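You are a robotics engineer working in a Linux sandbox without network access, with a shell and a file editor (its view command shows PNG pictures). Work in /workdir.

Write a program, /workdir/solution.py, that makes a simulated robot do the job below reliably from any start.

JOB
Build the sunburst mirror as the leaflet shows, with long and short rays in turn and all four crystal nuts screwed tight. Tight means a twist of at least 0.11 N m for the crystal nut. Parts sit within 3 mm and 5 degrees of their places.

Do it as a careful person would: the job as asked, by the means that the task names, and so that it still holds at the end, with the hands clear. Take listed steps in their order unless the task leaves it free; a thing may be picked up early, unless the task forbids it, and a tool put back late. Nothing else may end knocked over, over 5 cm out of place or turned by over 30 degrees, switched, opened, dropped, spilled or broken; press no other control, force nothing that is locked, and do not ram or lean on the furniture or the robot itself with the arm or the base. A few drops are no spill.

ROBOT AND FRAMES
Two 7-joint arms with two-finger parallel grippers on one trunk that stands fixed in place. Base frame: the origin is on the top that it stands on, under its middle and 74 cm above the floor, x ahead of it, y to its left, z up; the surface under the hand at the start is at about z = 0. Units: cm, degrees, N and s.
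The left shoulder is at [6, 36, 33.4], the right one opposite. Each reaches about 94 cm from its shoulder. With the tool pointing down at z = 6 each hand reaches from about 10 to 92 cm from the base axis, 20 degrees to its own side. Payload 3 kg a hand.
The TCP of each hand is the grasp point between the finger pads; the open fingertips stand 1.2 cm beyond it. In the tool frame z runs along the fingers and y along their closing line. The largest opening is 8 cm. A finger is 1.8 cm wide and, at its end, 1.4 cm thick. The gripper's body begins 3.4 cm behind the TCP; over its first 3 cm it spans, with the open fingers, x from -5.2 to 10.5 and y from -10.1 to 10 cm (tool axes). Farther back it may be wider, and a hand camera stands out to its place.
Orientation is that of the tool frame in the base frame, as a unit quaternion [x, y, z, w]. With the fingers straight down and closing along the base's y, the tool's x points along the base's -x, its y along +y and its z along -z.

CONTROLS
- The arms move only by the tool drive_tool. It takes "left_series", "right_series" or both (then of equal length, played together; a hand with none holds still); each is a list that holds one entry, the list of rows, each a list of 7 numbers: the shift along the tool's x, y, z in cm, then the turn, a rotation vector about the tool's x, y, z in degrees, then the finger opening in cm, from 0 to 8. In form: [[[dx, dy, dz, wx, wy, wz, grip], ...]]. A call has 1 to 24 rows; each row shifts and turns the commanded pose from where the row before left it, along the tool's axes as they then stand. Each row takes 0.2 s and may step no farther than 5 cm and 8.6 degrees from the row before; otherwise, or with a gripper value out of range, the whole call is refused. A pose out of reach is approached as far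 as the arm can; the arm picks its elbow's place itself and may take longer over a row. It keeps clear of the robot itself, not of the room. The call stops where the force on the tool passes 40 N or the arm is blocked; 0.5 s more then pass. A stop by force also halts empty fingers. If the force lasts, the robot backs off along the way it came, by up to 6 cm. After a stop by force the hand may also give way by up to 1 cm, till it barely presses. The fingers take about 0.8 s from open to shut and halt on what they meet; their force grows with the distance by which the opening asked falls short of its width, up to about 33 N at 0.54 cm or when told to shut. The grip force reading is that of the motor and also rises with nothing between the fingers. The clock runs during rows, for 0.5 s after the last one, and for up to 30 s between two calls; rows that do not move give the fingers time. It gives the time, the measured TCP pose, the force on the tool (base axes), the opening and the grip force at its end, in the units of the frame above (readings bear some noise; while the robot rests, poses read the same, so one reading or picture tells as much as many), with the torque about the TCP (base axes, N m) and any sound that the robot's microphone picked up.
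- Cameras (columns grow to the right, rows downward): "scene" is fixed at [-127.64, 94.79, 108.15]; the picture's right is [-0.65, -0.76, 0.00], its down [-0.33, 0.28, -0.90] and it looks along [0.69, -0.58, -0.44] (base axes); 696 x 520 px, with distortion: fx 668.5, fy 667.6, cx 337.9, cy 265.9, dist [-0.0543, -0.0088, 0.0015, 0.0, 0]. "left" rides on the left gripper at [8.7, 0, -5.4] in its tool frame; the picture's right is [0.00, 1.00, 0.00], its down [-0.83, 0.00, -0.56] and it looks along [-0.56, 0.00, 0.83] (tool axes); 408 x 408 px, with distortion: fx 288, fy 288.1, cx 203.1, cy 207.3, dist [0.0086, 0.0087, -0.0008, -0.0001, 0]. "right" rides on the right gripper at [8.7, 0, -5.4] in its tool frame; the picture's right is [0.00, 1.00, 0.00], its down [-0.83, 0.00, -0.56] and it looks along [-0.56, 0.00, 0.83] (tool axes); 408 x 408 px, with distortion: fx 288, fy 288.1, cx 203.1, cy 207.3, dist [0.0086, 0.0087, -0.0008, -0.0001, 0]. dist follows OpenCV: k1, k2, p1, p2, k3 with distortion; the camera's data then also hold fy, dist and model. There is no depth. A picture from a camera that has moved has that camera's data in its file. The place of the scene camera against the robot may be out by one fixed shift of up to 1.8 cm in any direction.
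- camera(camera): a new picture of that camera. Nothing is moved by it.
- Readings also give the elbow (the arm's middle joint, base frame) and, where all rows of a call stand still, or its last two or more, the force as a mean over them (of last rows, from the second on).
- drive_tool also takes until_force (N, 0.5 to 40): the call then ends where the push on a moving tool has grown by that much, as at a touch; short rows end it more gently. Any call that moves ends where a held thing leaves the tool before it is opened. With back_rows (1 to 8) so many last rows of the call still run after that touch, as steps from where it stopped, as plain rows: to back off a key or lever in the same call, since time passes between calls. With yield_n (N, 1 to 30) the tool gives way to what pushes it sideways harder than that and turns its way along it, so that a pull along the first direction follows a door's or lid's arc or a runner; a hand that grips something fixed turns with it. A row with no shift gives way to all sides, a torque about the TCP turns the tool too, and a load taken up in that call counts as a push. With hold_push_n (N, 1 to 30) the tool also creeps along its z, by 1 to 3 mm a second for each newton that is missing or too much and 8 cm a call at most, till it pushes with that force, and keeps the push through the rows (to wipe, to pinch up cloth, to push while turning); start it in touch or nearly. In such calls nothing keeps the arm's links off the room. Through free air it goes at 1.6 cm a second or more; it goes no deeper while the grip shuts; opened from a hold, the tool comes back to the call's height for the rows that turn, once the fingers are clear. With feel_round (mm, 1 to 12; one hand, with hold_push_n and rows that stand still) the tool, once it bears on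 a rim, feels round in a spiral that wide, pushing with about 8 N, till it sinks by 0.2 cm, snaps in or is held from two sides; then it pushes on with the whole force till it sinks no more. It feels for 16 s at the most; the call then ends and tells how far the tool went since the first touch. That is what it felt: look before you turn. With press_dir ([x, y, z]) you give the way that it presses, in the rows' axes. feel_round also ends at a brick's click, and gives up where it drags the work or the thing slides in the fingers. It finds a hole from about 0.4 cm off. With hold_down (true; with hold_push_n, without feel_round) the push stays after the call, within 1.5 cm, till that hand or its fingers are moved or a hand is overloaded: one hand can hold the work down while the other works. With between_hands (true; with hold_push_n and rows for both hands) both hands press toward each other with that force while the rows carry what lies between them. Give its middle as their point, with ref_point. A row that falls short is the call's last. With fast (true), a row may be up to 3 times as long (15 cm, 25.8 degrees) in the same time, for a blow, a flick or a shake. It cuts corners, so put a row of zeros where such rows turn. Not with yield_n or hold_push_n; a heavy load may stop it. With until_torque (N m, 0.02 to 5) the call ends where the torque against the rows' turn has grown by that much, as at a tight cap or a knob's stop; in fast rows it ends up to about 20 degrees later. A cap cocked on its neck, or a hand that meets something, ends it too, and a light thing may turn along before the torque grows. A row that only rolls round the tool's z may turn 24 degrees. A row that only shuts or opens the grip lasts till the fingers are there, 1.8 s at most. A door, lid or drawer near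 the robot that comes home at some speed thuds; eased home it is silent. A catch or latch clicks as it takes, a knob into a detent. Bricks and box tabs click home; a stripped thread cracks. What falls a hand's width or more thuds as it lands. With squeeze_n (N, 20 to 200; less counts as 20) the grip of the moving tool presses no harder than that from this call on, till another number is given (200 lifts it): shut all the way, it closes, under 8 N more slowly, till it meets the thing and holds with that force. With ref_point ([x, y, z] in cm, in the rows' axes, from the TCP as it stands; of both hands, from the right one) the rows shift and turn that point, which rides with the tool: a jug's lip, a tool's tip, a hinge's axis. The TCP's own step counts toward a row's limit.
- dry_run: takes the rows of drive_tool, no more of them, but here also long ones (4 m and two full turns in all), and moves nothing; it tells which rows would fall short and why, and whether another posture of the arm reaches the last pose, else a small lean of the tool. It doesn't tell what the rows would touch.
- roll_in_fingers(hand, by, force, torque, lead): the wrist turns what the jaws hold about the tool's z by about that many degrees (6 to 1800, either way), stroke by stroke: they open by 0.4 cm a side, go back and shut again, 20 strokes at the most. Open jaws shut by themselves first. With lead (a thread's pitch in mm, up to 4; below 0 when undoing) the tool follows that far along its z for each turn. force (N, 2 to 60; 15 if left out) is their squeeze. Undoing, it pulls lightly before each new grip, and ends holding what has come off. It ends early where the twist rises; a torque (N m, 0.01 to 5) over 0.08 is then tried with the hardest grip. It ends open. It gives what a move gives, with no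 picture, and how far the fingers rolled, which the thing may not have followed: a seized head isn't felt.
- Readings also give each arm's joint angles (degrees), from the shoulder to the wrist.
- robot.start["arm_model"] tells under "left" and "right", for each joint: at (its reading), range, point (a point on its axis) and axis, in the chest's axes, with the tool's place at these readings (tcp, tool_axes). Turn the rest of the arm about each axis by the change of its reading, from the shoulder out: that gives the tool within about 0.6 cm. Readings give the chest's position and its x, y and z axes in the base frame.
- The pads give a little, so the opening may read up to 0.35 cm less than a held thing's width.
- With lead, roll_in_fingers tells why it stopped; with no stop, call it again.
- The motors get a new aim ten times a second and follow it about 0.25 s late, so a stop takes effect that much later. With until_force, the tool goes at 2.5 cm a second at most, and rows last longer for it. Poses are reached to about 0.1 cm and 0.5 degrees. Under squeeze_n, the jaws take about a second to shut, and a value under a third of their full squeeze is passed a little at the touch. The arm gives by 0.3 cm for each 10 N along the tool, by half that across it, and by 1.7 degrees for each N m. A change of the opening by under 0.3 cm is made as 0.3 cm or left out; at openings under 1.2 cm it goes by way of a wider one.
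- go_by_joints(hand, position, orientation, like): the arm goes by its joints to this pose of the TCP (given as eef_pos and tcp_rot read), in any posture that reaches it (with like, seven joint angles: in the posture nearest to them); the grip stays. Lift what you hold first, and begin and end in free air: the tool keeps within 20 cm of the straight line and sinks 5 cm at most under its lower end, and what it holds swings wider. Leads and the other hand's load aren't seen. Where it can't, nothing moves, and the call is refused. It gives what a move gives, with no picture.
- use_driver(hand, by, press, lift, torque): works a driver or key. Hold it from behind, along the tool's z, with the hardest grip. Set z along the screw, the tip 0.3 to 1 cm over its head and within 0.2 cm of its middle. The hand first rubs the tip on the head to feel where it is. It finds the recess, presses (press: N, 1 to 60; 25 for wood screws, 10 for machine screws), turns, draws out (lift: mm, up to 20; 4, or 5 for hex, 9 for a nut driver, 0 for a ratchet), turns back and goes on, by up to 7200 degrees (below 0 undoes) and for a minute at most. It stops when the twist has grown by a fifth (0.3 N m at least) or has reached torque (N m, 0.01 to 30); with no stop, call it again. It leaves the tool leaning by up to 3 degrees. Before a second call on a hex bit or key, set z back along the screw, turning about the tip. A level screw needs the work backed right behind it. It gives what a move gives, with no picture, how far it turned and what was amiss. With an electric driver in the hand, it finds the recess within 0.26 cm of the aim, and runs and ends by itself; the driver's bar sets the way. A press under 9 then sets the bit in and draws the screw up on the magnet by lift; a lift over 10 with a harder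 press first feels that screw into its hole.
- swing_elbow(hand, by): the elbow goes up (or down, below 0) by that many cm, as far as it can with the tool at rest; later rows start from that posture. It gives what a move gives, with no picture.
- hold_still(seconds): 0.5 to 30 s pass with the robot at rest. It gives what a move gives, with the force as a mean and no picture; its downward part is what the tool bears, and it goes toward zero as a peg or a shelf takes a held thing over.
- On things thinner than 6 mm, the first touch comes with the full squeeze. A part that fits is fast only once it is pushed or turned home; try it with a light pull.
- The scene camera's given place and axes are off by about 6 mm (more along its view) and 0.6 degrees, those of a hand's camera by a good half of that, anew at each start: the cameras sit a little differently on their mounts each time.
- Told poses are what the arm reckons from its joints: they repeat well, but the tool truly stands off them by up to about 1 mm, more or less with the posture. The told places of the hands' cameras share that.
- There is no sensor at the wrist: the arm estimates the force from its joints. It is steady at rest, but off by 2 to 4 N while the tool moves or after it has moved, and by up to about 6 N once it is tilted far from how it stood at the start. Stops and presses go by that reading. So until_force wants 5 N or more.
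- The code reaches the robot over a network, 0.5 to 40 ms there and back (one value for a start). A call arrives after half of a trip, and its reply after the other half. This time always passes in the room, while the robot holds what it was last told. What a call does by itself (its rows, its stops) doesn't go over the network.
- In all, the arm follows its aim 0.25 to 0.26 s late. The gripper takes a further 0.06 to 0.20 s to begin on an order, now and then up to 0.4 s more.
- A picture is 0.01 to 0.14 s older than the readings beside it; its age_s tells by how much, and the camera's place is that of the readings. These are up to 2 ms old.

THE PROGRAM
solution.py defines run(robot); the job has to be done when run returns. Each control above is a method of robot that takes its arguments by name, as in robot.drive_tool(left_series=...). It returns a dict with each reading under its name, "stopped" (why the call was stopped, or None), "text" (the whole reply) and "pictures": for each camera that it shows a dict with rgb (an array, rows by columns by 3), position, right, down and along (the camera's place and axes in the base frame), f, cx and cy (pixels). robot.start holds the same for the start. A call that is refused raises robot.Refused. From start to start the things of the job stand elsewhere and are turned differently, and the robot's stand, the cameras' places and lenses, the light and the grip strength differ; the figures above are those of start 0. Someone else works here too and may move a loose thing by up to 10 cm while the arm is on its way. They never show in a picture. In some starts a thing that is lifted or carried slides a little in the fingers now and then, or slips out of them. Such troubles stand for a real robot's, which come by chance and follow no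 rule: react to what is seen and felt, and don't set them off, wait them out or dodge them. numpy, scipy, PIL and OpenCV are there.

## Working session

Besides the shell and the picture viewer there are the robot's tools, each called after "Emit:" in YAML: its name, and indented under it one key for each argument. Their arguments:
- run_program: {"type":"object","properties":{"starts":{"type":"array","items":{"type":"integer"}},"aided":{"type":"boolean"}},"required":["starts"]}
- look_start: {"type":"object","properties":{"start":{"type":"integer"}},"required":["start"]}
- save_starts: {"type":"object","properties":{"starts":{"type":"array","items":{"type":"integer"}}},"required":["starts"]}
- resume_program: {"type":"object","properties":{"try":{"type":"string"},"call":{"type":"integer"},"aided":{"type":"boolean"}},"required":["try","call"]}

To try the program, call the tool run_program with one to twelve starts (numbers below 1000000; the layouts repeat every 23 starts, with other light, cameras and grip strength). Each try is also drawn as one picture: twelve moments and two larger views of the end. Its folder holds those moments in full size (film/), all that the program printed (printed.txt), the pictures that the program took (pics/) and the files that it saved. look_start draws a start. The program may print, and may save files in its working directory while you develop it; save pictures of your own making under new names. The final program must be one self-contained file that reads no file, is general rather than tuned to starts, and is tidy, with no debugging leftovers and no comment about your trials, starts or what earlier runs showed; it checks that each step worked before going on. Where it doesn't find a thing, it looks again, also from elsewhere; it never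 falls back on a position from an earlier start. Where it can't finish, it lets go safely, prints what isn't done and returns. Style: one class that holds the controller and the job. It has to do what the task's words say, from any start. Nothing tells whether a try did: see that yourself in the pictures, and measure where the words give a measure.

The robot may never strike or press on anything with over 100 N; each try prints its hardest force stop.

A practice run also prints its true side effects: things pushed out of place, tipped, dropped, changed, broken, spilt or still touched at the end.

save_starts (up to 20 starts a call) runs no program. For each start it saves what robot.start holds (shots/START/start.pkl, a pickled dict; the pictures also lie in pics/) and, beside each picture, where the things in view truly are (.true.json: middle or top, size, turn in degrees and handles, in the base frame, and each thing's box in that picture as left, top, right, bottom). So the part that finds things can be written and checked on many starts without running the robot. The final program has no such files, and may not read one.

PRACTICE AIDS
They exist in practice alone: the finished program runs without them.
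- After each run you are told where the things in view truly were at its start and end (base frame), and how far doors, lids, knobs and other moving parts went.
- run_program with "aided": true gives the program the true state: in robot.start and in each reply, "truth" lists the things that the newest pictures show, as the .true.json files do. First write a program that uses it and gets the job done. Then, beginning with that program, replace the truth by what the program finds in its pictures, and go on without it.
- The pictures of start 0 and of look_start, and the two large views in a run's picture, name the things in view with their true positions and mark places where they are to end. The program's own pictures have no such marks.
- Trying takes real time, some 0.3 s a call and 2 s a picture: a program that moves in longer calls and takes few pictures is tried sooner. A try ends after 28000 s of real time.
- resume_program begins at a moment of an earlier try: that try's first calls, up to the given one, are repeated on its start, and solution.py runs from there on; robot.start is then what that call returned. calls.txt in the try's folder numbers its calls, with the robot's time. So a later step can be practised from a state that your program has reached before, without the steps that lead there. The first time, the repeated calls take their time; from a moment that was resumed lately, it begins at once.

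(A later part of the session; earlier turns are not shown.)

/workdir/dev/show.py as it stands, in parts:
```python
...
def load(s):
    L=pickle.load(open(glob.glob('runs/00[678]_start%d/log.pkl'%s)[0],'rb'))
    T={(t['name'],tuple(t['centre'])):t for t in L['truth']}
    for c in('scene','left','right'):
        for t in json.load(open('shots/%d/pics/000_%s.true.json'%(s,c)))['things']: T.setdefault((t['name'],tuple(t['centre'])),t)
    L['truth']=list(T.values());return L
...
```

```bash
cd /workdir && sed -E 's/ +/ /g' runs/014_start20/dev.log | cut -c1-190 | awk 'NR>55' | uniq -f1 -c | head -60
```

```text
      1  68.2 look v16
      1  68.2 travel (29.09,20.99,9.00 y-95.2 t24.0) 8
      1  71.0 .51 drive 11 (29.13,21.02,9.02 y-94.7 t24.0) w8.00 F [-0.4, -1.6, -0.2] T -0.04 q [ -7 52 168 -30] 
      1  71.0 look v17
      1  71.0 travel (27.97,24.86,7.00 y-175.2 t12.0) 8
      1  75.1 .53 drive 18 (28.02,24.90,6.99 y-175.2 t11.9) w8.00 F [-1.8, 0.4, -1.4] T -0.04 q [ 1 36 170 -48] 
      1  75.1 look v18
      1  75.1 fit disc q1.00 n302 d [-0.2 0.02 0. -0. -0. 0.09] (29.26,24.94,0.00 y15.7 t0.0) [0.03 0. 0.37 0.23 0.36 0.04]
      1  75.1 fit disc q0.99 n578 d [ 0.06 -0.09 0. -0. -0. -0.11] (29.34,24.88,0.00 y15.6 t0.0) [-0.07 -0.06 0.32 -0.12 0.48 0.12]
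      1  75.1 fit disc q0.99 n817 d [ 0.02 0.02 -0. -0. 0. -0.28] (29.35,24.90,-0.00 y15.3 t0.0) [-0.05 0. 0.34 -0.01 0.42 0.45]
      1  75.1 fit disc q0.99 n1086 d [-0.01 -0.01 -0. -0. -0. -0.22] (29.35,24.89,-0.00 y15.1 t0.0) [-0.03 -0.01 0.34 -0.01 0.29 0.65]
      1  75.1 fit disc q0.99 n1343 d [-0. 0.01 -0. -0. -0. -0.08] (29.34,24.89,-0.00 y15.0 t0.0) [-0. -0.03 0.33 -0.05 0.22 0.7 ]
      1  75.1 CHECKPOINT survey 54
      1  75.1 choose_spot arr
      1  75.1 <choose_spot (43.05,64.93,0.00 y38.0 t0.0) cpu0
      1  75.1 pick long ray(35.65,48.85,0.00 y77.7 t0.0)
      1  75.1 hover_over long ray(35.65,48.85,0.00 y77.7 t0.0) (36.30,51.83,7.35 y77.7 t0.0) 2.4
      1  75.1 travel (36.30,51.83,7.35 y77.7 t0.0) 2.4
      1  77.6 .55 drive 24 (29.16,25.97,6.99 y-159.1 t10.8) w2.42 F [-1.4, 0.8, -2.1] T 0.02 q [ 0 34 172 -53] stopped in row 4 (left hand): the arm was blocked (arm near the robot's body); the comm
      1  77.6 <travel False cpu0
      1  77.6 <hover_over False cpu0
      1  77.6 <pick False cpu0
      1  77.6 pick long ray(35.65,48.85,0.00 y77.7 t0.0)
      1  77.6 hover_over long ray(35.65,48.85,0.00 y77.7 t0.0) (36.30,51.83,7.35 y77.7 t0.0) 2.4
      1  77.6 travel (36.30,51.83,7.35 y77.7 t0.0) 2.4
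      1  78.8 .56 drive 24 (29.16,25.97,6.98 y-159.1 t10.8) w2.42 F [0.6, -0.9, 1.5] T 0.06 q [ 0 34 172 -53] stopped in row 1 (left hand): the arm was blocked (arm near the robot's body); the comma
      1  78.8 <travel False cpu0
      1  78.8 <hover_over False cpu0
      1  78.8 <pick False cpu0
      1  78.8 pick long ray(35.65,48.85,0.00 y77.7 t0.0)
      1  78.8 hover_over long ray(35.65,48.85,0.00 y77.7 t0.0) (36.30,51.83,7.35 y77.7 t0.0) 2.4
      1  78.8 travel (36.30,51.83,7.35 y77.7 t0.0) 2.4
      1  80.0 .57 drive 24 (29.16,25.97,6.98 y-159.1 t10.8) w2.42 F [-3.6, -0.7, -0.6] T 0.03 q [ 0 34 172 -53] stopped in row 1 (left hand): the arm was blocked (arm near the robot's body); the com
      1  80.0 <travel False cpu0
      1  80.0 <hover_over False cpu0
      1  80.0 <pick False cpu0
      1  80.0 pick long ray(35.65,48.85,0.00 y77.7 t0.0)
      1  80.0 hover_over long ray(35.65,48.85,0.00 y77.7 t0.0) (36.30,51.83,7.35 y77.7 t0.0) 2.4
      1  80.0 travel (36.30,51.83,7.35 y77.7 t0.0) 2.4
      1  81.2 .58 drive 24 (29.16,25.97,6.98 y-159.1 t10.8) w2.42 F [-1.1, -1.4, 0.0] T 0.03 q [ 0 34 172 -53] stopped in row 1 (left hand): the arm was blocked (arm near the robot's body); the comm
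      1  81.2 <travel False cpu0
      1  81.2 <hover_over False cpu0
      1  81.2 <pick False cpu0
      1  81.2 pick long ray(35.65,48.85,0.00 y77.7 t0.0)
      1  81.2 hover_over long ray(35.65,48.85,0.00 y77.7 t0.0) (36.30,51.83,7.35 y77.7 t0.0) 2.4
      1  81.2 travel (36.30,51.83,7.35 y77.7 t0.0) 2.4
      1  82.4 .59 drive 24 (29.16,25.97,6.97 y-159.1 t10.8) w2.42 F [-0.6, 0.7, 0.4] T 0.08 q [ 0 34 172 -53] stopped in row 1 (left hand): the arm was blocked (arm near the robot's body); the comma
      1  82.4 <travel False cpu0
      1  82.4 <hover_over False cpu0
      1  82.4 <pick False cpu0
      1  82.4 pick long ray(35.65,48.85,0.00 y77.7 t0.0)
      1  82.4 hover_over long ray(35.65,48.85,0.00 y77.7 t0.0) (36.30,51.83,7.35 y77.7 t0.0) 2.4
      1  82.4 travel (36.30,51.83,7.35 y77.7 t0.0) 2.4
      1  83.6 .60 drive 24 (29.16,25.97,6.97 y-159.1 t10.8) w2.42 F [-0.9, -1.1, -1.0] T 0.16 q [ 0 34 172 -53] stopped in row 1 (left hand): the arm was blocked (arm near the robot's body); the com
      1  83.6 <travel False cpu0
      1  83.6 <hover_over False cpu0
      1  83.6 <pick False cpu0
      1  83.6 pick long ray(35.65,48.85,0.00 y77.7 t0.0)
      1  83.6 hover_over long ray(35.65,48.85,0.00 y77.7 t0.0) (36.30,51.83,7.35 y77.7 t0.0) 2.4
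      1  83.6 travel (36.30,51.83,7.35 y77.7 t0.0) 2.4
```

```bash
cd /workdir && sed -E 's/ +/ /g' runs/014_start17/dev.log | awk '$1>=173 && $1<=184' | cut -c1-260; sed -E 's/ +/ /g' runs/014_start20/dev.log | awk '$1>=77 && $1<=78' | cut -c1-460; cat runs/014_start20/calls.txt | sed -n 55,56p | cut -c1-300; python - <<'E'
import pickle
d=pickle.load(open('shots/0/start.pkl','rb'))
for s in('left','right'):
    m=d['arm_model'][s];print(s,m['range']);print(m['point']);print(m['axis']);print(m['at'])
E
```

```text
 173.5 .130 drive 3 (21.92,-28.01,6.31 y-25.9 t0.2) w2.42 F [1.3, 0.7, -0.1] T -0.08 q [ 41 4 101 52] 
 173.5 pick nut(14.55,-9.90,0.00 y10.5 t0.0)
 173.5 hover_over nut(14.55,-9.90,0.00 y10.5 t0.0) (14.55,-9.90,8.90 y168.0 t0.0) 3.4
 173.5 travel (14.55,-9.90,8.90 y168.0 t0.0) 3.4
 174.9 .131 drive 24 (21.92,-27.89,6.33 y-25.9 t0.2) w3.41 F [1.1, -0.3, -0.3] T -0.02 q [ 41 4 101 52] | left hand out of reach, approached as far as the arm can: row 1 (row 1: the arm would meet the robot's body; short by 3.9 cm and 0.0 degrees)
 175.7 .132 drive 6 (21.92,-27.89,6.32 y-25.9 t0.2) w3.41 F [1.3, -0.5, 0.0] T -0.02 q [ 41 4 101 52] | left hand out of reach, approached as far as the arm can: row 1 (row 1: the arm would meet the robot's body; short by 0.2 cm and 7.0 degrees)
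 176.4 .133 drive 24 (21.92,-27.89,6.33 y-25.9 t0.2) w3.41 F [1.2, -0.4, -0.2] T -0.03 q [ 41 4 101 52] | left hand out of reach, approached as far as the arm can: row 1 (row 1: the arm would meet the robot's body; short by 3.9 cm and 0.0 degrees)
 177.2 .134 drive 6 (21.92,-27.89,6.32 y-25.9 t0.2) w3.41 F [1.1, -0.4, -0.2] T -0.03 q [ 41 4 101 52] | left hand out of reach, approached as far as the arm can: row 1 (row 1: the arm would meet the robot's body; short by 0.2 cm and 7.0 degrees)
 178.0 .135 drive 24 (21.92,-27.89,6.32 y-25.9 t0.2) w3.41 F [1.3, -0.3, -0.2] T -0.03 q [ 41 4 101 52] | left hand out of reach, approached as far as the arm can: row 1 (row 1: the arm would meet the robot's body; short by 3.9 cm and 0.0 degrees)
 178.7 .136 drive 6 (21.92,-27.89,6.32 y-25.9 t0.2) w3.41 F [1.1, -0.6, -0.1] T -0.02 q [ 41 4 101 52] | left hand out of reach, approached as far as the arm can: row 1 (row 1: the arm would meet the robot's body; short by 0.2 cm and 7.0 degrees)
 178.7 <travel False cpu0
 178.7 <hover_over False cpu0
 178.7 <pick False cpu0
 178.7 pick nut(14.55,-9.90,0.00 y10.5 t0.0)
 178.7 hover_over nut(14.55,-9.90,0.00 y10.5 t0.0) (14.55,-9.90,8.90 y168.0 t0.0) 3.4
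 178.7 travel (14.55,-9.90,8.90 y168.0 t0.0) 3.4
 179.6 .137 drive 24 (21.92,-27.89,6.33 y-25.9 t0.2) w3.41 F [1.2, -0.4, -0.2] T -0.02 q [ 41 4 101 52] | left hand out of reach, approached as far as the arm can: row 1 (row 1: the arm would meet the robot's body; short by 3.9 cm and 0.0 degrees)
 180.3 .138 drive 6 (21.92,-27.89,6.33 y-25.9 t0.2) w3.41 F [1.1, -0.5, -0.2] T -0.02 q [ 41 4 101 52] | left hand out of reach, approached as far as the arm can: row 1 (row 1: the arm would meet the robot's body; short by 0.2 cm and 7.0 degrees)
 181.2 .139 drive 24 (21.92,-27.89,6.32 y-25.9 t0.2) w3.41 F [1.3, -0.6, 0.0] T -0.02 q [ 41 4 101 52] | left hand out of reach, approached as far as the arm can: row 1 (row 1: the arm would meet the robot's body; short by 3.9 cm and 0.0 degrees)
 181.9 .140 drive 6 (21.92,-27.89,6.32 y-25.9 t0.2) w3.41 F [1.1, -0.3, -0.2] T -0.02 q [ 41 4 101 52] | left hand out of reach, approached as far as the arm can: row 1 (row 1: the arm would meet the robot's body; short by 0.2 cm and 7.0 degrees)
 182.7 .141 drive 24 (21.92,-27.89,6.32 y-25.9 t0.2) w3.41 F [1.1, -0.5, -0.2] T -0.03 q [ 41 4 101 52] | left hand out of reach, approached as far as the arm can: row 1 (row 1: the arm would meet the robot's body; short by 3.9 cm and 0.0 degrees)
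 183.4 .142 drive 6 (21.92,-27.89,6.32 y-25.9 t0.2) w3.41 F [1.1, -0.4, -0.2] T -0.03 q [ 41 4 101 52] | left hand out of reach, approached as far as the arm can: row 1 (row 1: the arm would meet the robot's body; short by 0.2 cm and 7.0 degrees)
 183.4 <travel False cpu0
 183.4 <hover_over False cpu0
 183.4 <pick False cpu0
 183.4 pick nut(14.55,-9.90,0.00 y10.5 t0.0)
 183.4 hover_over nut(14.55,-9.90,0.00 y10.5 t0.0) (14.55,-9.90,8.90 y168.0 t0.0) 3.4
 183.4 travel (14.55,-9.90,8.90 y168.0 t0.0) 3.4
 77.6 .55 drive 24 (29.16,25.97,6.99 y-159.1 t10.8) w2.42 F [-1.4, 0.8, -2.1] T 0.02 q [ 0 34 172 -53] stopped in row 4 (left hand): the arm was blocked (arm near the robot's body); the commanded pose is now the measured one
 77.6 <travel False cpu0
 77.6 <hover_over False cpu0
 77.6 <pick False cpu0
 77.6 pick long ray(35.65,48.85,0.00 y77.7 t0.0)
 77.6 hover_over long ray(35.65,48.85,0.00 y77.7 t0.0) (36.30,51.83,7.35 y77.7 t0.0) 2.4
 77.6 travel (36.30,51.83,7.35 y77.7 t0.0) 2.4
55 77.6 s drive_tool
56 78.8 s drive_tool
left [[-164.0, 164.0], [-99.0, 99.0], [-164.0, 164.0], [6.0, 174.0], [-164.0, 164.0], [-33.0, 179.0], [-209.0, 119.0]]
[[6.0, 36.0, 0.0], [6.0, 36.0, 0.0], [13.45, 31.05, 30.31], [19.1, 25.49, 28.02], [46.82, -1.48, 21.22], [46.82, -1.48, 21.22], [53.06, -7.69, 10.52]]
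[[0.0, 0.0, -1.0], [0.5535, 0.8329, 0.0], [-0.2358, 0.1567, -0.9591], [0.6899, 0.7221, -0.0516], [-0.6565, 0.6541, 0.3757], [0.706, 0.7083, 0.0006], [-0.0004, -0.0004, 1.0]]
[33.6, 16.44, 10.51, 95.92, -3.23, 67.93, 44.92]
right [[-164.0, 164.0], [-99.0, 99.0], [-164.0, 164.0], [6.0, 174.0], [-164.0, 164.0], [-33.0, 179.0], [-209.0, 119.0]]
[[6.0, -36.0, 0.0], [6.0, -36.0, 0.0], [5.47, -25.72, 29.88], [5.62, -33.52, 32.57], [6.6, -69.18, 16.14], [6.6, -69.18, 16.14], [6.87, -77.98, 5.44]]
[[0.0, 0.0, 1.0], [0.9987, 0.0519, 0.0], [-0.0169, 0.3253, 0.9455], [0.9997, 0.0229, 0.01], [0.0243, -0.7998, -0.5998], [0.9995, 0.0304, 0.0], [0.0, -0.0004, -1.0]]
[-87.03, -19.01, -1.75, 145.85, -0.71, 53.12, -88.25]
```

```bash
cd /workdir && grep -h -E "stopped|out of reach|blocked" runs/014*/dev.log | sed -E 's/ +/ /g; s/F \[[^]]*\] T [-0-9.]+//' | grep -v "159.1\|roll_" | cut -c1-230 | awk '{k=$4 $5 $6; if(!(k in s)){s[k]=1; print}}' | head -50
```

```text
 89.2 .64 swing (21.74,7.23,6.30 y119.2 t0.1) w2.42  q [ 19 21 144 -34] | right hand out of reach, approached as far as the arm can: row 1
 raise RuntimeError(f"the way is blocked for a {part.kind}")
 79.7 .54 drive 12 (32.78,-34.75,7.02 y133.6 t9.6) w1.52  q [ 0 24 171 -62] stopped in row 4 (right hand): the arm was blocked (arm near the robot's body); the commanded pose is now the measured one
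 80.7 .55 drive 10 (32.94,-33.79,7.06 y133.5 t9.2) w1.52  q [ 0 24 172 -64] stopped in row 2 (right hand): the arm was blocked (arm near the robot's body); the commanded pose is now the measured one
 81.7 .56 drive 10 (33.14,-32.90,7.08 y133.4 t8.7) w1.52  q [ 0 25 172 -66] stopped in row 2 (right hand): the arm was blocked (arm near the robot's body); the commanded pose is now the measured one
 82.6 .57 drive 10 (33.15,-32.85,7.08 y133.4 t8.7) w1.52  q [ 0 25 172 -66] stopped in row 2 (right hand): the arm was blocked (arm near the robot's body); the commanded pose is now the measured one
 83.6 .58 drive 10 (33.27,-32.00,7.11 y133.4 t8.4) w1.52  q [ 0 25 172 -67] stopped in row 2 (right hand): the arm was blocked (arm near the robot's body); the commanded pose is now the measured one
 84.5 .59 drive 10 (33.28,-32.03,7.11 y133.4 t8.4) w1.52  q [ 0 25 172 -67] stopped in row 2 (right hand): the arm was blocked (arm near the robot's body); the commanded pose is now the measured one
 85.4 .60 drive 10 (33.28,-32.03,7.10 y133.4 t8.4) w1.52  q [ 0 25 172 -67] stopped in row 2 (right hand): the arm was blocked (arm near the robot's body); the commanded pose is now the measured one
 86.4 .61 drive 10 (33.40,-31.06,7.08 y133.2 t7.9) w1.52  q [ 0 26 172 -68] stopped in row 2 (right hand): the arm was blocked (arm near the robot's body); the commanded pose is now the measured one
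 87.3 .62 drive 9 (33.40,-31.05,7.08 y133.2 t7.9) w1.52  q [ 0 25 172 -68] stopped in row 2 (right hand): the arm was blocked (arm near the robot's body); the commanded pose is now the measured one
 97.2 .69 swing (19.68,-2.19,4.26 y130.5 t0.1) w0.40  q [ 15 18 159 -39] | right hand out of reach, approached as far as the arm can: row 1 stops so far: 9
 107.6 .74 drive 6 (9.52,-69.81,1.93 y-83.4 t0.2) w0.40  q [ 19 -12 158 -43] stopped in row 6 (right hand): the force on the tool changed by as much as was asked; the commanded pose now lies on the row's line, as far along as the 
 145.6 .102 swing (18.87,3.96,6.81 y47.5 t12.4) w2.42  q [ 18 30 144 28] | right hand out of reach, approached as far as the arm can: row 1 stops so far: 9
 161.8 .115 swing (17.56,10.71,6.91 y75.9 t0.1) w2.40  q [ 23 31 139 21] | right hand out of reach, approached as far as the arm can: row 1 stops so far: 9
 89.9 .64 swing (13.06,13.43,6.23 y81.2 t0.6) w2.40  q [ 23 18 136 14] | right hand out of reach, approached as far as the arm can: row 1
 181.0 .130 drive 24 (29.74,-11.28,3.38 y-11.8 t22.1) w0.44  q [ 15 -2 153 18] stopped in row 17 (right hand): the force on the tool passed its limit at 40 N (the readings are from after the stop); the commanded pose is now the me
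 266.0 .195 drive 11 (35.43,-12.80,1.97 y-59.2 t0.1) w1.30  q [ 20 -6 156 77] stopped in row 11 (right hand): the force on the tool changed by as much as was asked; the commanded pose now lies on the row's line, as far along as th
 289.8 .211 drive 10 (26.95,1.67,2.18 y120.7 t12.4) w1.30  q [ 23 1 142 -32] stopped in row 10 (right hand): the force on the tool changed by as much as was asked; the commanded pose now lies on the row's line, as far along as the
 174.9 .131 drive 24 (21.92,-27.89,6.33 y-25.9 t0.2) w3.41  q [ 41 4 101 52] | left hand out of reach, approached as far as the arm can: row 1 (row 1: the arm would meet the robot's body; short by 3.9 cm and 0.0 degrees)
 175.7 .132 drive 6 (21.92,-27.89,6.32 y-25.9 t0.2) w3.41  q [ 41 4 101 52] | left hand out of reach, approached as far as the arm can: row 1 (row 1: the arm would meet the robot's body; short by 0.2 cm and 7.0 degrees)
 178.0 .135 drive 24 (21.92,-27.89,6.32 y-25.9 t0.2) w3.41  q [ 41 4 101 52] | left hand out of reach, approached as far as the arm can: row 1 (row 1: the arm would meet the robot's body; short by 3.9 cm and 0.0 degrees)
 180.3 .138 drive 6 (21.92,-27.89,6.33 y-25.9 t0.2) w3.41  q [ 41 4 101 52] | left hand out of reach, approached as far as the arm can: row 1 (row 1: the arm would meet the robot's body; short by 0.2 cm and 7.0 degrees)
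 87.3 .63 drive 24 (29.19,26.02,6.96 y-158.4 t10.8) w2.42  q [ 0 34 172 -53] stopped in row 2 (left hand): the arm was blocked (arm near the robot's body); the commanded pose is now the measured one
 88.5 .64 drive 24 (29.19,26.02,6.95 y-158.4 t10.8) w2.42  q [ 0 34 172 -53] stopped in row 1 (left hand): the arm was blocked (arm near the robot's body); the commanded pose is now the measured one
 92.1 .67 drive 24 (29.19,26.02,6.94 y-158.4 t10.8) w2.42  q [ 0 33 172 -53] stopped in row 1 (left hand): the arm was blocked (arm near the robot's body); the commanded pose is now the measured one
 93.3 .68 drive 24 (29.19,26.03,6.93 y-158.4 t10.8) w2.42  q [ 0 33 172 -53] stopped in row 1 (left hand): the arm was blocked (arm near the robot's body); the commanded pose is now the measured one
 94.5 .69 drive 24 (29.19,26.02,6.93 y-158.4 t10.8) w2.42  q [ 0 33 172 -53] stopped in row 1 (left hand): the arm was blocked (arm near the robot's body); the commanded pose is now the measured one
 95.8 .70 drive 24 (29.22,26.08,6.92 y-157.3 t10.8) w2.42  q [ 0 33 172 -53] stopped in row 2 (left hand): the arm was blocked (arm near the robot's body); the commanded pose is now the measured one
 97.0 .71 drive 24 (29.22,26.08,6.91 y-157.3 t10.8) w2.42  q [ 0 33 172 -53] stopped in row 1 (left hand): the arm was blocked (arm near the robot's body); the commanded pose is now the measured one
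 98.2 .72 drive 24 (29.21,26.09,6.91 y-157.3 t10.8) w2.42  q [ 0 33 172 -53] stopped in row 1 (left hand): the arm was blocked (arm near the robot's body); the commanded pose is now the measured one
 100.7 .74 drive 24 (29.24,26.14,6.91 y-156.2 t10.8) w2.42  q [ 0 33 172 -52] stopped in row 2 (left hand): the arm was blocked (arm near the robot's body); the commanded pose is now the measured one
 102.0 .75 drive 24 (29.24,26.14,6.90 y-156.2 t10.8) w2.42  q [ 0 32 172 -52] stopped in row 2 (left hand): the arm was blocked (arm near the robot's body); the commanded pose is now the measured one
 103.3 .76 drive 24 (29.24,26.14,6.90 y-156.1 t10.7) w2.42  q [ 0 32 172 -52] stopped in row 2 (left hand): the arm was blocked (arm near the robot's body); the commanded pose is now the measured one
 104.6 .77 drive 24 (29.25,26.14,6.88 y-155.8 t10.7) w2.42  q [ 0 32 172 -52] stopped in row 2 (left hand): the arm was blocked (arm near the robot's body); the commanded pose is now the measured one
 105.8 .78 drive 24 (29.24,26.14,6.88 y-155.8 t10.7) w2.42  q [ 0 32 172 -52] stopped in row 1 (left hand): the arm was blocked (arm near the robot's body); the commanded pose is now the measured one
 107.1 .79 drive 24 (29.30,26.21,6.84 y-155.1 t10.7) w2.42  q [ 0 32 172 -52] stopped in row 2 (left hand): the arm was blocked (arm near the robot's body); the commanded pose is now the measured one
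 108.3 .80 drive 24 (29.29,26.21,6.83 y-155.1 t10.7) w2.42  q [ 0 32 172 -52] stopped in row 1 (left hand): the arm was blocked (arm near the robot's body); the commanded pose is now the measured one
 110.7 .82 drive 24 (29.29,26.21,6.82 y-155.1 t10.7) w2.42  q [ 0 32 172 -52] stopped in row 1 (left hand): the arm was blocked (arm near the robot's body); the commanded pose is now the measured one
 112.8 .84 drive 24 (29.30,26.21,6.82 y-154.7 t10.7) w2.42  q [ 0 32 172 -52] stopped in row 2 (left hand): the arm was blocked (arm near the robot's body); the commanded pose is now the measured one
 114.0 .85 drive 24 (29.29,26.22,6.81 y-154.7 t10.7) w2.42  q [ 0 32 172 -52] stopped in row 1 (left hand): the arm was blocked (arm near the robot's body); the commanded pose is now the measured one
 114.9 .86 drive 24 (29.31,26.22,6.80 y-154.4 t10.7) w2.42  q [ 0 31 172 -52] stopped in row 2 (left hand): the arm was blocked (arm near the robot's body); the commanded pose is now the measured one
 116.1 .87 drive 24 (29.30,26.22,6.79 y-154.4 t10.7) w2.42  q [ 0 31 172 -52] stopped in row 1 (left hand): the arm was blocked (arm near the robot's body); the commanded pose is now the measured one
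 117.0 .88 drive 24 (29.31,26.22,6.79 y-154.0 t10.8) w2.42  q [ 0 31 172 -52] stopped in row 2 (left hand): the arm was blocked (arm near the robot's body); the commanded pose is now the measured one
 117.9 .89 drive 24 (29.32,26.22,6.79 y-154.0 t10.8) w2.42  q [ 0 31 172 -52] stopped in row 2 (left hand): the arm was blocked (arm near the robot's body); the commanded pose is now the measured one
 118.8 .90 drive 24 (29.35,26.24,6.82 y-153.7 t10.7) w2.42  q [ 0 31 172 -51] stopped in row 2 (left hand): the arm was blocked (arm near the robot's body); the commanded pose is now the measured one
 119.7 .91 drive 24 (29.38,26.29,6.81 y-153.1 t10.7) w2.42  q [ 0 31 172 -51] stopped in row 2 (left hand): the arm was blocked (arm near the robot's body); the commanded pose is now the measured one
 120.6 .92 drive 24 (29.40,26.29,6.81 y-152.6 t10.7) w2.42  q [ 0 31 172 -51] stopped in row 2 (left hand): the arm was blocked (arm near the robot's body); the commanded pose is now the measured one
 121.5 .93 drive 24 (29.40,26.29,6.80 y-152.6 t10.7) w2.42  q [ 0 31 172 -51] stopped in row 2 (left hand): the arm was blocked (arm near the robot's body); the commanded pose is now the measured one
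 122.4 .94 drive 24 (29.43,26.37,6.80 y-152.4 t10.7) w2.42  q [ 0 30 172 -51] stopped in row 2 (left hand): the arm was blocked (arm near the robot's body); the commanded pose is now the measured one
```

```bash
cd /workdir && cat dev/t5.py; ls v | head -60 | tr '\n' ' '; sed -E 's/ +/ /g' runs/014_start12/dev.log | tail -42 | cut -c1-150 | grep -v "^ *File\|^ *[~^]"
```

```text
exec(open('dev/off.py').read())
def fake(s):
    H,parts,hand=pickle.load(open(f'v/map{s}.pkl','rb'))
    st=pickle.load(open(f'shots/{s}/start.pkl','rb'))
    j=SunburstBuilder(SimpleNamespace(start=st)); j.side=hand; j.ground=H
    j.disc=[p for p in parts if p.kind=='disc'][0]; j.loose=[p for p in parts if p.kind!='disc']
    return j
def sethand(j,T):
    j.reading=dict(j.reading);j.reading[j.side+'_eef_pos']=T[:3,3];j.reading[j.side+'_tcp_rot']=Rotation.from_matrix((T@HAND_TO_TOOL)[:3,:3]).as_quat()
    j.reading[j.side+'_joint angles']=solve_joints(j.arm,T)
if __name__=='__main__':
  for s in map(int,sys.argv[1:]):
    j=fake(s);sethand(j,from_polar(j.arm,36,0,31,0,27));t=time.time()
    room=room_around(j.ground>0);j.spot=j.choose_spot(room)
    b=j.in_the_way();hard=[]
    for p in j.loose:
        c=j.choose_grasp(p,j.obstacles([p]))
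        if c is None or c[0]>26: hard.append((p.kind[:5],round(polar(j.arm,p.pose)[0]),c and round(c[0])))
    print(s,j.side,'disc',polar(j.arm,j.disc.pose)[:2].round(),'spot',polar(j.arm,j.spot)[:2].round(),'room %.1f'%room[map_cells(j.spot[:3,3])],'block',len(b),hard,'%.0fs'%(time.time()-t))
a.png b.png cal0.pkl cal1.pkl cal10.pkl cal11.pkl cal12.pkl cal13.pkl cal14.pkl cal15.pkl cal16.pkl cal17.pkl cal18.pkl cal19.pkl cal2.pkl cal20.pkl cal21.pkl cal22.pkl cal3.pkl cal4.pkl cal5.pkl cal6.pkl cal7.pkl cal8.pkl cal9.pkl lay.png m.png map0.pkl map1.pkl map10.pkl map11.pkl map12.pkl map13.pkl map14.pkl map15.pkl map16.pkl map17.pkl map18.pkl map19.pkl map2.pkl map20.pkl map21.pkl map22.pkl map3.pkl map4.pkl map5.pkl map6.pkl map7.pkl map8.pkl map9.pkl parts0.pkl parts1.pkl parts10.pkl parts11.pkl parts12.pkl parts13.pkl parts14.pkl parts15.pkl parts16.pkl parts17.pkl  238.7 .166 drive 2 (12.95,13.53,3.62 y82.1 t0.4) w1.32 F [-1.7, 0.5, -0.7] T -0.23 q [ 28 20 134 19] 
 238.7 look v39
 238.7 measure_held v39
 238.7 fit long ray q0.88 n40 d [ 0.01 0.01 -0.03 -0.01 -0.29 0.5 ] (12.51,10.47,2.21 y82.6 t0.5) 
 239.6 .168 drive 2 (13.02,13.47,2.40 y81.7 t0.3) w1.32 F [-1.6, 2.1, 1.2] T -0.21 q [ 30 18 134 21] 
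 241.3 .169 drive 6 (13.03,13.48,1.37 y81.6 t0.3) w1.32 F [-0.9, 2.2, 1.8] T -0.13 q [ 32 18 133 21] 
 242.4 .170 drive 2 (13.02,13.48,1.36 y81.6 t0.3) w2.42 F [-1.0, 2.1, 1.6] T -0.12 q [ 32 18 133 21] 
 243.8 .171 drive 4 (13.06,13.43,6.34 y81.6 t0.3) w2.42 F [-0.7, 1.6, 0.0] T -0.09 q [ 24 24 136 17] 
 243.8 find_disc
 243.8 travel (46.76,-0.55,22.00 y41.0 t25.0)
 243.8 <travel False cpu0
 243.8 travel (46.76,-0.55,30.00 y71.0 t25.0)
 243.8 <travel False cpu0
 243.8 travel (46.76,-0.55,30.00 y11.0 t25.0)
 243.8 <travel False cpu0
 243.8 Traceback (most recent call last):
 try: main(job)
 for _ in range(count): j.add(kind)
 try: r = f(self, *a, **k)
 self.put_in()
 try: r = f(self, *a, **k)
 return self.find_disc()
 try: r = f(self, *a, **k)
 raise RuntimeError("the backing disc was lost from sight")
RuntimeError: the backing disc was lost from sight

 243.8 CHECKPOINT end 171
```

```bash
cd /workdir && sed -E 's/ +/ /g' runs/014_start4/dev.log | awk '/CHECKPOINT bezel/{f=1} f' | cut -c1-210 | grep -v "^ *File\|^ *[~^]" | grep -v -E "look v|measure_held v" | sed -E 's/ q \[[^]]*\]//' | tail -75
```

```text
 610.7 .410 drive 2 (42.61,0.60,6.88 y34.6 t0.4) w1.98 F [-0.9, 0.0, 0.8] T 0.06 
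 610.7 line_up (-1.48,5.51,2.63 y105.0 t0.0) 1.2999999999999998 0.12
 610.7 fit nut q0.89 n38 d [ 0.04 0.04 0.02 0.2 0.11 -0.06] (42.72,0.63,4.00 y146.9 t0.4) 
 610.7 fit disc q0.78 n118 d [-0.03 -0. 0.03 0.03 0.01 -0.03] (47.50,-2.37,0.03 y42.1 t0.0) 
 610.7 sink (-1.48,5.51,2.63 y105.0 t0.0)
 613.0 .412 drive 7 (42.64,0.69,5.99 y34.4 t0.6) w1.96 F [-0.8, 0.1, 1.0] T 0.05 stopped in row 7 (right hand): the force on the tool changed by as much as was asked; the commanded pose now li
 613.0 <sink True cpu0
 613.0 screw_on (-1.48,5.51,2.63 y105.0 t0.0)
 672.4 .413 roll_ (42.61,0.59,5.42 y-96.1 t0.7) w3.18 F [-0.1, 0.3, -2.2] T -0.07 | stops so far: 1, the hardest at 40 N fingers rolled: 1030.0 strokes: 7
 742.5 .414 roll_ (42.76,0.77,4.71 y21.6 t0.9) w0.00 F [-0.8, -0.6, 1.4] T 0.01 the force on the tool passed its limit at 42 N (the readings are from after the stop); the commanded pose is now
 743.4 .415 drive 2 (42.75,0.75,5.63 y21.6 t1.0) w0.00 F [0.1, 0.1, -2.4] T -0.18 
 745.5 .416 roll_ (42.75,0.74,5.63 y21.6 t1.0) w0.00 F [0.1, 0.0, -2.2] T -0.18 the jaws are shut, and hold nothing | stops so far: 2, the hardest at 42 N fingers rolled: 0.0 strokes: 0 stoppe
 747.5 .417 roll_ (42.75,0.74,5.63 y21.6 t1.0) w0.00 F [0.2, 0.1, -2.3] T -0.17 the jaws are shut, and hold nothing | stops so far: 2, the hardest at 42 N fingers rolled: 0.0 strokes: 0 stoppe
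 749.6 .418 roll_ (42.75,0.74,5.63 y21.6 t1.0) w0.00 F [0.1, 0.0, -2.3] T -0.18 the jaws are shut, and hold nothing | stops so far: 2, the hardest at 42 N fingers rolled: 0.0 strokes: 0 stoppe
 751.6 .419 roll_ (42.75,0.74,5.63 y21.6 t1.0) w0.00 F [0.1, 0.0, -2.3] T -0.18 the jaws are shut, and hold nothing | stops so far: 2, the hardest at 42 N fingers rolled: 0.0 strokes: 0 stoppe
 753.7 .420 roll_ (42.75,0.74,5.63 y21.6 t1.0) w0.00 F [0.1, 0.0, -2.3] T -0.18 the jaws are shut, and hold nothing | stops so far: 2, the hardest at 42 N fingers rolled: 0.0 strokes: 0 stoppe
 755.7 .421 roll_ (42.75,0.74,5.63 y21.6 t1.0) w0.00 F [0.1, 0.0, -2.3] T -0.18 the jaws are shut, and hold nothing | stops so far: 2, the hardest at 42 N fingers rolled: 0.0 strokes: 0 stoppe
 757.8 .422 roll_ (42.75,0.74,5.63 y21.6 t1.0) w0.00 F [0.1, 0.0, -2.3] T -0.18 the jaws are shut, and hold nothing | stops so far: 2, the hardest at 42 N fingers rolled: 0.0 strokes: 0 stoppe
 757.8 <screw_on False cpu0
 759.1 .423 drive 2 (42.75,0.74,5.62 y21.6 t1.0) w3.40 F [0.1, 0.1, -2.3] T -0.18 
 760.4 .424 drive 4 (42.69,0.71,10.64 y21.6 t1.0) w3.40 F [-1.1, -0.7, -2.5] T -0.17 
 760.4 check_seated nut(42.72,0.63,4.00 y146.9 t0.4)
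 760.4 fit disc q0.32 n200 d [-0.12 -0. -0.02 -0. 0.01 -0.32] (47.42,-2.45,-0.02 y41.8 t0.0) 
 760.4 <check_seated False cpu0
 760.4 <put_in False cpu1
 760.4 add nut
 760.4 pick nut(26.26,-72.75,0.00 y-2.1 t0.0)
 760.4 hover_over nut(26.26,-72.75,0.00 y-2.1 t0.0) (26.26,-72.75,8.90 y-69.6 t0.0) 3.4
 760.4 travel (26.26,-72.75,8.90 y-69.6 t0.0) 3.4
 765.9 .426 drive 23 (26.37,-72.74,8.72 y-69.5 t0.1) w3.40 F [-0.7, 0.4, -0.8] T -0.04 
 765.9 fit nut q0.71 n63 d [-0.01 0.01 0. 0. 0. -2.68] (26.06,-72.82,0.00 y-4.8 t0.0) 
 765.9 fit nut q0.71 n63 d [-0.01 0.01 0. 0. 0. -2.71] (26.06,-72.82,0.00 y-4.8 t0.0) 
 765.9 <hover_over True cpu0
 767.0 .428 drive 2 (26.11,-72.80,5.08 y-72.5 t0.2) w3.40 F [-0.5, 1.2, 0.2] T -0.01 
 768.9 .429 drive 7 (26.02,-72.82,2.91 y-72.2 t0.1) w3.40 F [-0.8, -0.5, 1.5] T 0.05 
 770.1 .430 drive 2 (26.02,-72.82,2.91 y-72.2 t0.1) w1.96 F [-0.7, -0.4, 1.6] T 0.05 
 771.2 .431 drive 3 (26.12,-72.88,5.10 y-72.0 t0.4) w1.96 F [-0.1, -1.3, -1.6] T -0.2 
 771.2 put_in
 771.2 travel (50.60,2.41,7.12 y-10.4 t0.0)
 772.3 .432 swing (26.06,-72.88,5.10 y-72.0 t0.3) w1.96 F [-0.1, 0.0, -1.0] T 0.0 | right hand out of reach, approached as far as the arm can: row 1 stops so far: 2, the hardest at 42 N
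 777.7 .433 drive 24 (50.88,2.35,7.21 y-10.6 t0.3) w1.96 F [-0.8, -1.6, -0.6] T -0.06 
 777.7 line_up (5.51,1.48,2.63 y15.0 t0.0) 1.5499999999999998 0.4
 777.7 fit nut q0.92 n36 d [-0.01 0.01 0.04 0.57 0.06 0.08] (50.88,2.36,4.34 y57.0 t0.6) 
 777.7 fit disc q0.16 n106 d [-0.06 -0.01 0. 0. 0. -0.37] (47.46,-2.42,0.00 y41.7 t0.0) 
 777.7 <line_up False cpu0
 777.7 park
 777.7 travel (39.89,18.28,5.07 y58.0 t0.6)
 782.7 .435 drive 19 (39.87,18.30,5.09 y58.0 t0.5) w1.96 F [-0.8, -0.2, -1.1] T 0.0 
 782.7 fit nut q0.97 n36 d [-0.04 0.05 0.03 0.21 0.06 0.06] (39.88,18.23,2.25 y125.6 t0.4) 
 783.7 .437 drive 2 (39.95,18.36,3.89 y57.9 t1.0) w1.96 F [-0.1, 0.0, -0.3] T 0.06 
 785.5 .438 drive 6 (39.90,18.36,2.98 y57.9 t1.0) w1.96 F [0.5, 0.3, 3.8] T 0.09 
 786.6 .439 drive 2 (39.83,18.32,2.77 y57.9 t0.6) w3.36 F [-0.8, 0.7, 0.4] T 0.07 
 788.0 .440 drive 4 (39.82,18.29,7.82 y57.9 t0.6) w3.36 F [0.5, 0.1, -1.5] T -0.05 
 788.0 find_disc
 788.0 travel (51.39,0.77,22.00 y39.0 t25.0)
 791.6 .441 drive 15 (51.39,0.78,21.98 y39.3 t24.7) w3.36 F [-1.0, -1.4, 0.4] T -0.03 
 791.6 fit disc q0.43 n342 d [-0.01 -0.01 -0.01 0.01 -0. -1.54] (45.13,-2.75,-0.01 y69.2 t0.0) 
 791.6 travel (48.94,0.50,30.00 y70.3 t25.0)
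 793.6 .443 drive 6 (48.92,0.59,30.07 y70.3 t25.3) w3.36 F [0.8, 1.4, -2.6] T -0.12 
 793.6 fit disc q0.38 n368 d [-0.02 -0.01 0. -0. -0. -1.99] (45.09,-2.85,0.00 y27.4 t0.0) 
 793.6 travel (48.91,0.40,30.00 y10.3 t25.0)
 796.5 .445 drive 10 (48.96,0.36,30.00 y10.3 t24.5) w3.36 F [0.0, 1.0, -2.1] T -0.01 
 796.5 fit disc q0.40 n372 d [-0.03 0.05 -0.02 0.01 -0. 0.59] (45.14,-2.67,-0.02 y87.1 t0.0) 
 796.5 Traceback (most recent call last):
 try: main(job)
 for _ in range(count): j.add(kind)
 try: r = f(self, *a, **k)
 self.put_in()
 try: r = f(self, *a, **k)
 return self.find_disc()
 try: r = f(self, *a, **k)
 raise RuntimeError("the backing disc was lost from sight")
RuntimeError: the backing disc was lost from sight

 796.5 CHECKPOINT end 446
```

```bash
cd /workdir && export OMP_NUM_THREADS=1 OPENBLAS_NUM_THREADS=1; grep -E "\.41[34] roll" runs/014_start4/dev.log | sed -E 's/ +/ /g' | cut -c1-900; grep -n "look v" runs/014_start4/dev.log | tail -9 | awk '{print $2,$4}' | tr '\n' ';'; python dev/vw.py 014_start4 -9 -8 -7 -6 -3 -2 raw
```

```text
 672.4 .413 roll_ (42.61,0.59,5.42 y-96.1 t0.7) w3.18 F [-0.1, 0.3, -2.2] T -0.07 q [ 29 -29 132 119] | stops so far: 1, the hardest at 40 N fingers rolled: 1030.0 strokes: 7
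 742.5 .414 roll_ (42.76,0.77,4.71 y21.6 t0.9) w0.00 F [-0.8, -0.6, 1.4] T 0.01 q [ 26 -3 133 21] the force on the tool passed its limit at 42 N (the readings are from after the stop); the commanded pose is now the measured one | stops so far: 2, the hardest at 42 N stopped: the force on the tool passed its limit at 42 N (the readings are from after the stop); the commanded pose is now the measured one fingers rolled: 825.0 strokes: 6
609.6 v114;610.7 v115;760.4 v116;765.9 v117;777.7 v118;782.7 v119;791.6 v120;793.6 v121;796.5 v122;
```

View /workdir/v/a.png

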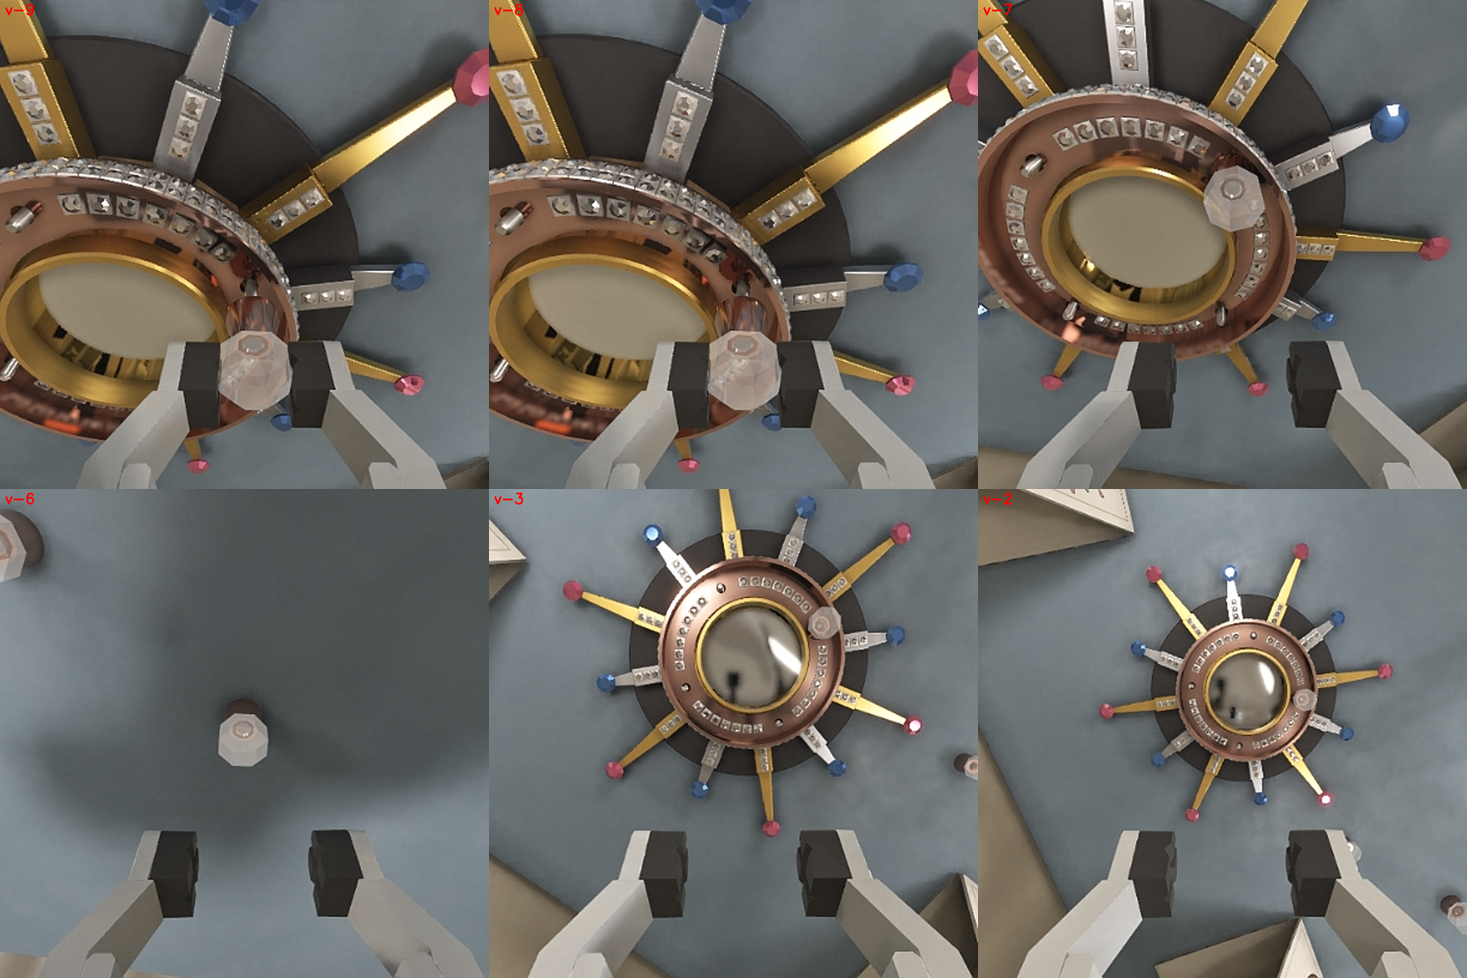

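```bash
cd /workdir && grep -h -E "roll_|sink" runs/01[123]_start0/dev.log | sed -E 's/ +/ /g; s/\| stops so far[^f]*fingers/fingers/' | cut -c1-260 | head -40; ls dev; cat dev/m4.py 2>/dev/null | head -40
```

```text
 643.6 .429 roll_ (29.28,1.78,6.09 y21.6 t0.5) w3.16 F [1.3, 0.0, 1.2] T 0.11 q [ 17 -8 147 31] | fingers rolled: 360.0 strokes: 4
 672.0 .431 roll_ (29.32,1.81,5.99 y21.2 t0.3) w3.16 F [1.9, 1.1, 1.6] T 0.18 q [ 17 -8 147 31] | fingers rolled: 360.0 strokes: 4
 700.2 .433 roll_ (29.30,1.78,5.86 y20.6 t0.3) w3.16 F [0.3, 2.2, -0.5] T 0.11 q [ 17 -8 147 31] | fingers rolled: 360.0 strokes: 4
 728.4 .435 roll_ (29.31,1.77,5.79 y20.3 t0.4) w3.16 F [-0.1, 1.5, 0.9] T 0.07 q [ 17 -8 147 32] | fingers rolled: 360.0 strokes: 4
 756.0 .437 roll_ (29.31,1.71,5.64 y20.0 t0.5) w3.16 F [0.5, 1.5, 1.0] T 0.01 q [ 17 -2 147 37] | fingers rolled: 360.0 strokes: 4
 846.2 .458 roll_ (23.50,-3.82,5.55 y-89.5 t0.7) w3.16 F [0.1, 1.2, 1.6] T 0.05 q [ 14 -34 158 120] | fingers rolled: 1100.0 strokes: 7
 906.6 .460 roll_ (23.48,-3.80,5.40 y-90.2 t0.6) w3.16 F [1.2, 0.9, 1.6] T 0.12 q [ 15 -34 158 120] | fingers rolled: 900.0 strokes: 6
 941.5 .462 roll_ (23.52,-3.75,5.38 y63.8 t0.8) w3.16 F [0.9, 0.4, 1.8] T 0.09 q [ 11 -2 161 -5] the twist at the wrist rose to the torque asked for | fingers rolled: 264.0 strokes: 4 stopped: the twist at the wrist rose to the torque asked for
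ba.py
c1.py
e1.py
e2.py
e3.py
e4.py
geo.py
geo2.py
geo3.py
m1.py
m2.py
m3.py
m4.py
m5.py
off.py
refit.py
show.py
stat.py
t1.py
t2.py
t3.py
t4.py
t5.py
vis0.py
vw.py
wrap.py
xlib.py
def main(j):
    for lead,first in ((0.8,360),(1.0,1800)):
        nut=j.handiest([p for p in j.loose if p.kind=='nut'])
        assert j.pick(nut)
        seat=j.choose_seat();h=STUD_TOP+1.0-seat[2,3]
        j.travel(j.above(seat,h));j.line_up(seat,h);j.move(j.above(seat,h-.6),2);j.line_up(seat,h-.6);j.move(j.above(seat,h-.6),2)
        j.lower(j.above(seat,-.05),.15);say('miss',offset(j.disc.pose@seat,j.hand@nut.grip));j.look()
        for k in range(5):
            j.call('roll_in_fingers',hand=j.side,by=first,force=15,torque=.15,lead=lead);t=j.reading['text'];j.look()
            say('miss',offset(j.disc.pose@seat,j.hand@nut.grip))
            if 'twist' in t or 'torque' in t.split('\n')[0]: break
        j.opening=j.width;nut.seat=seat;j.fitted.append(nut);j.release();j.check_seated(nut)
```

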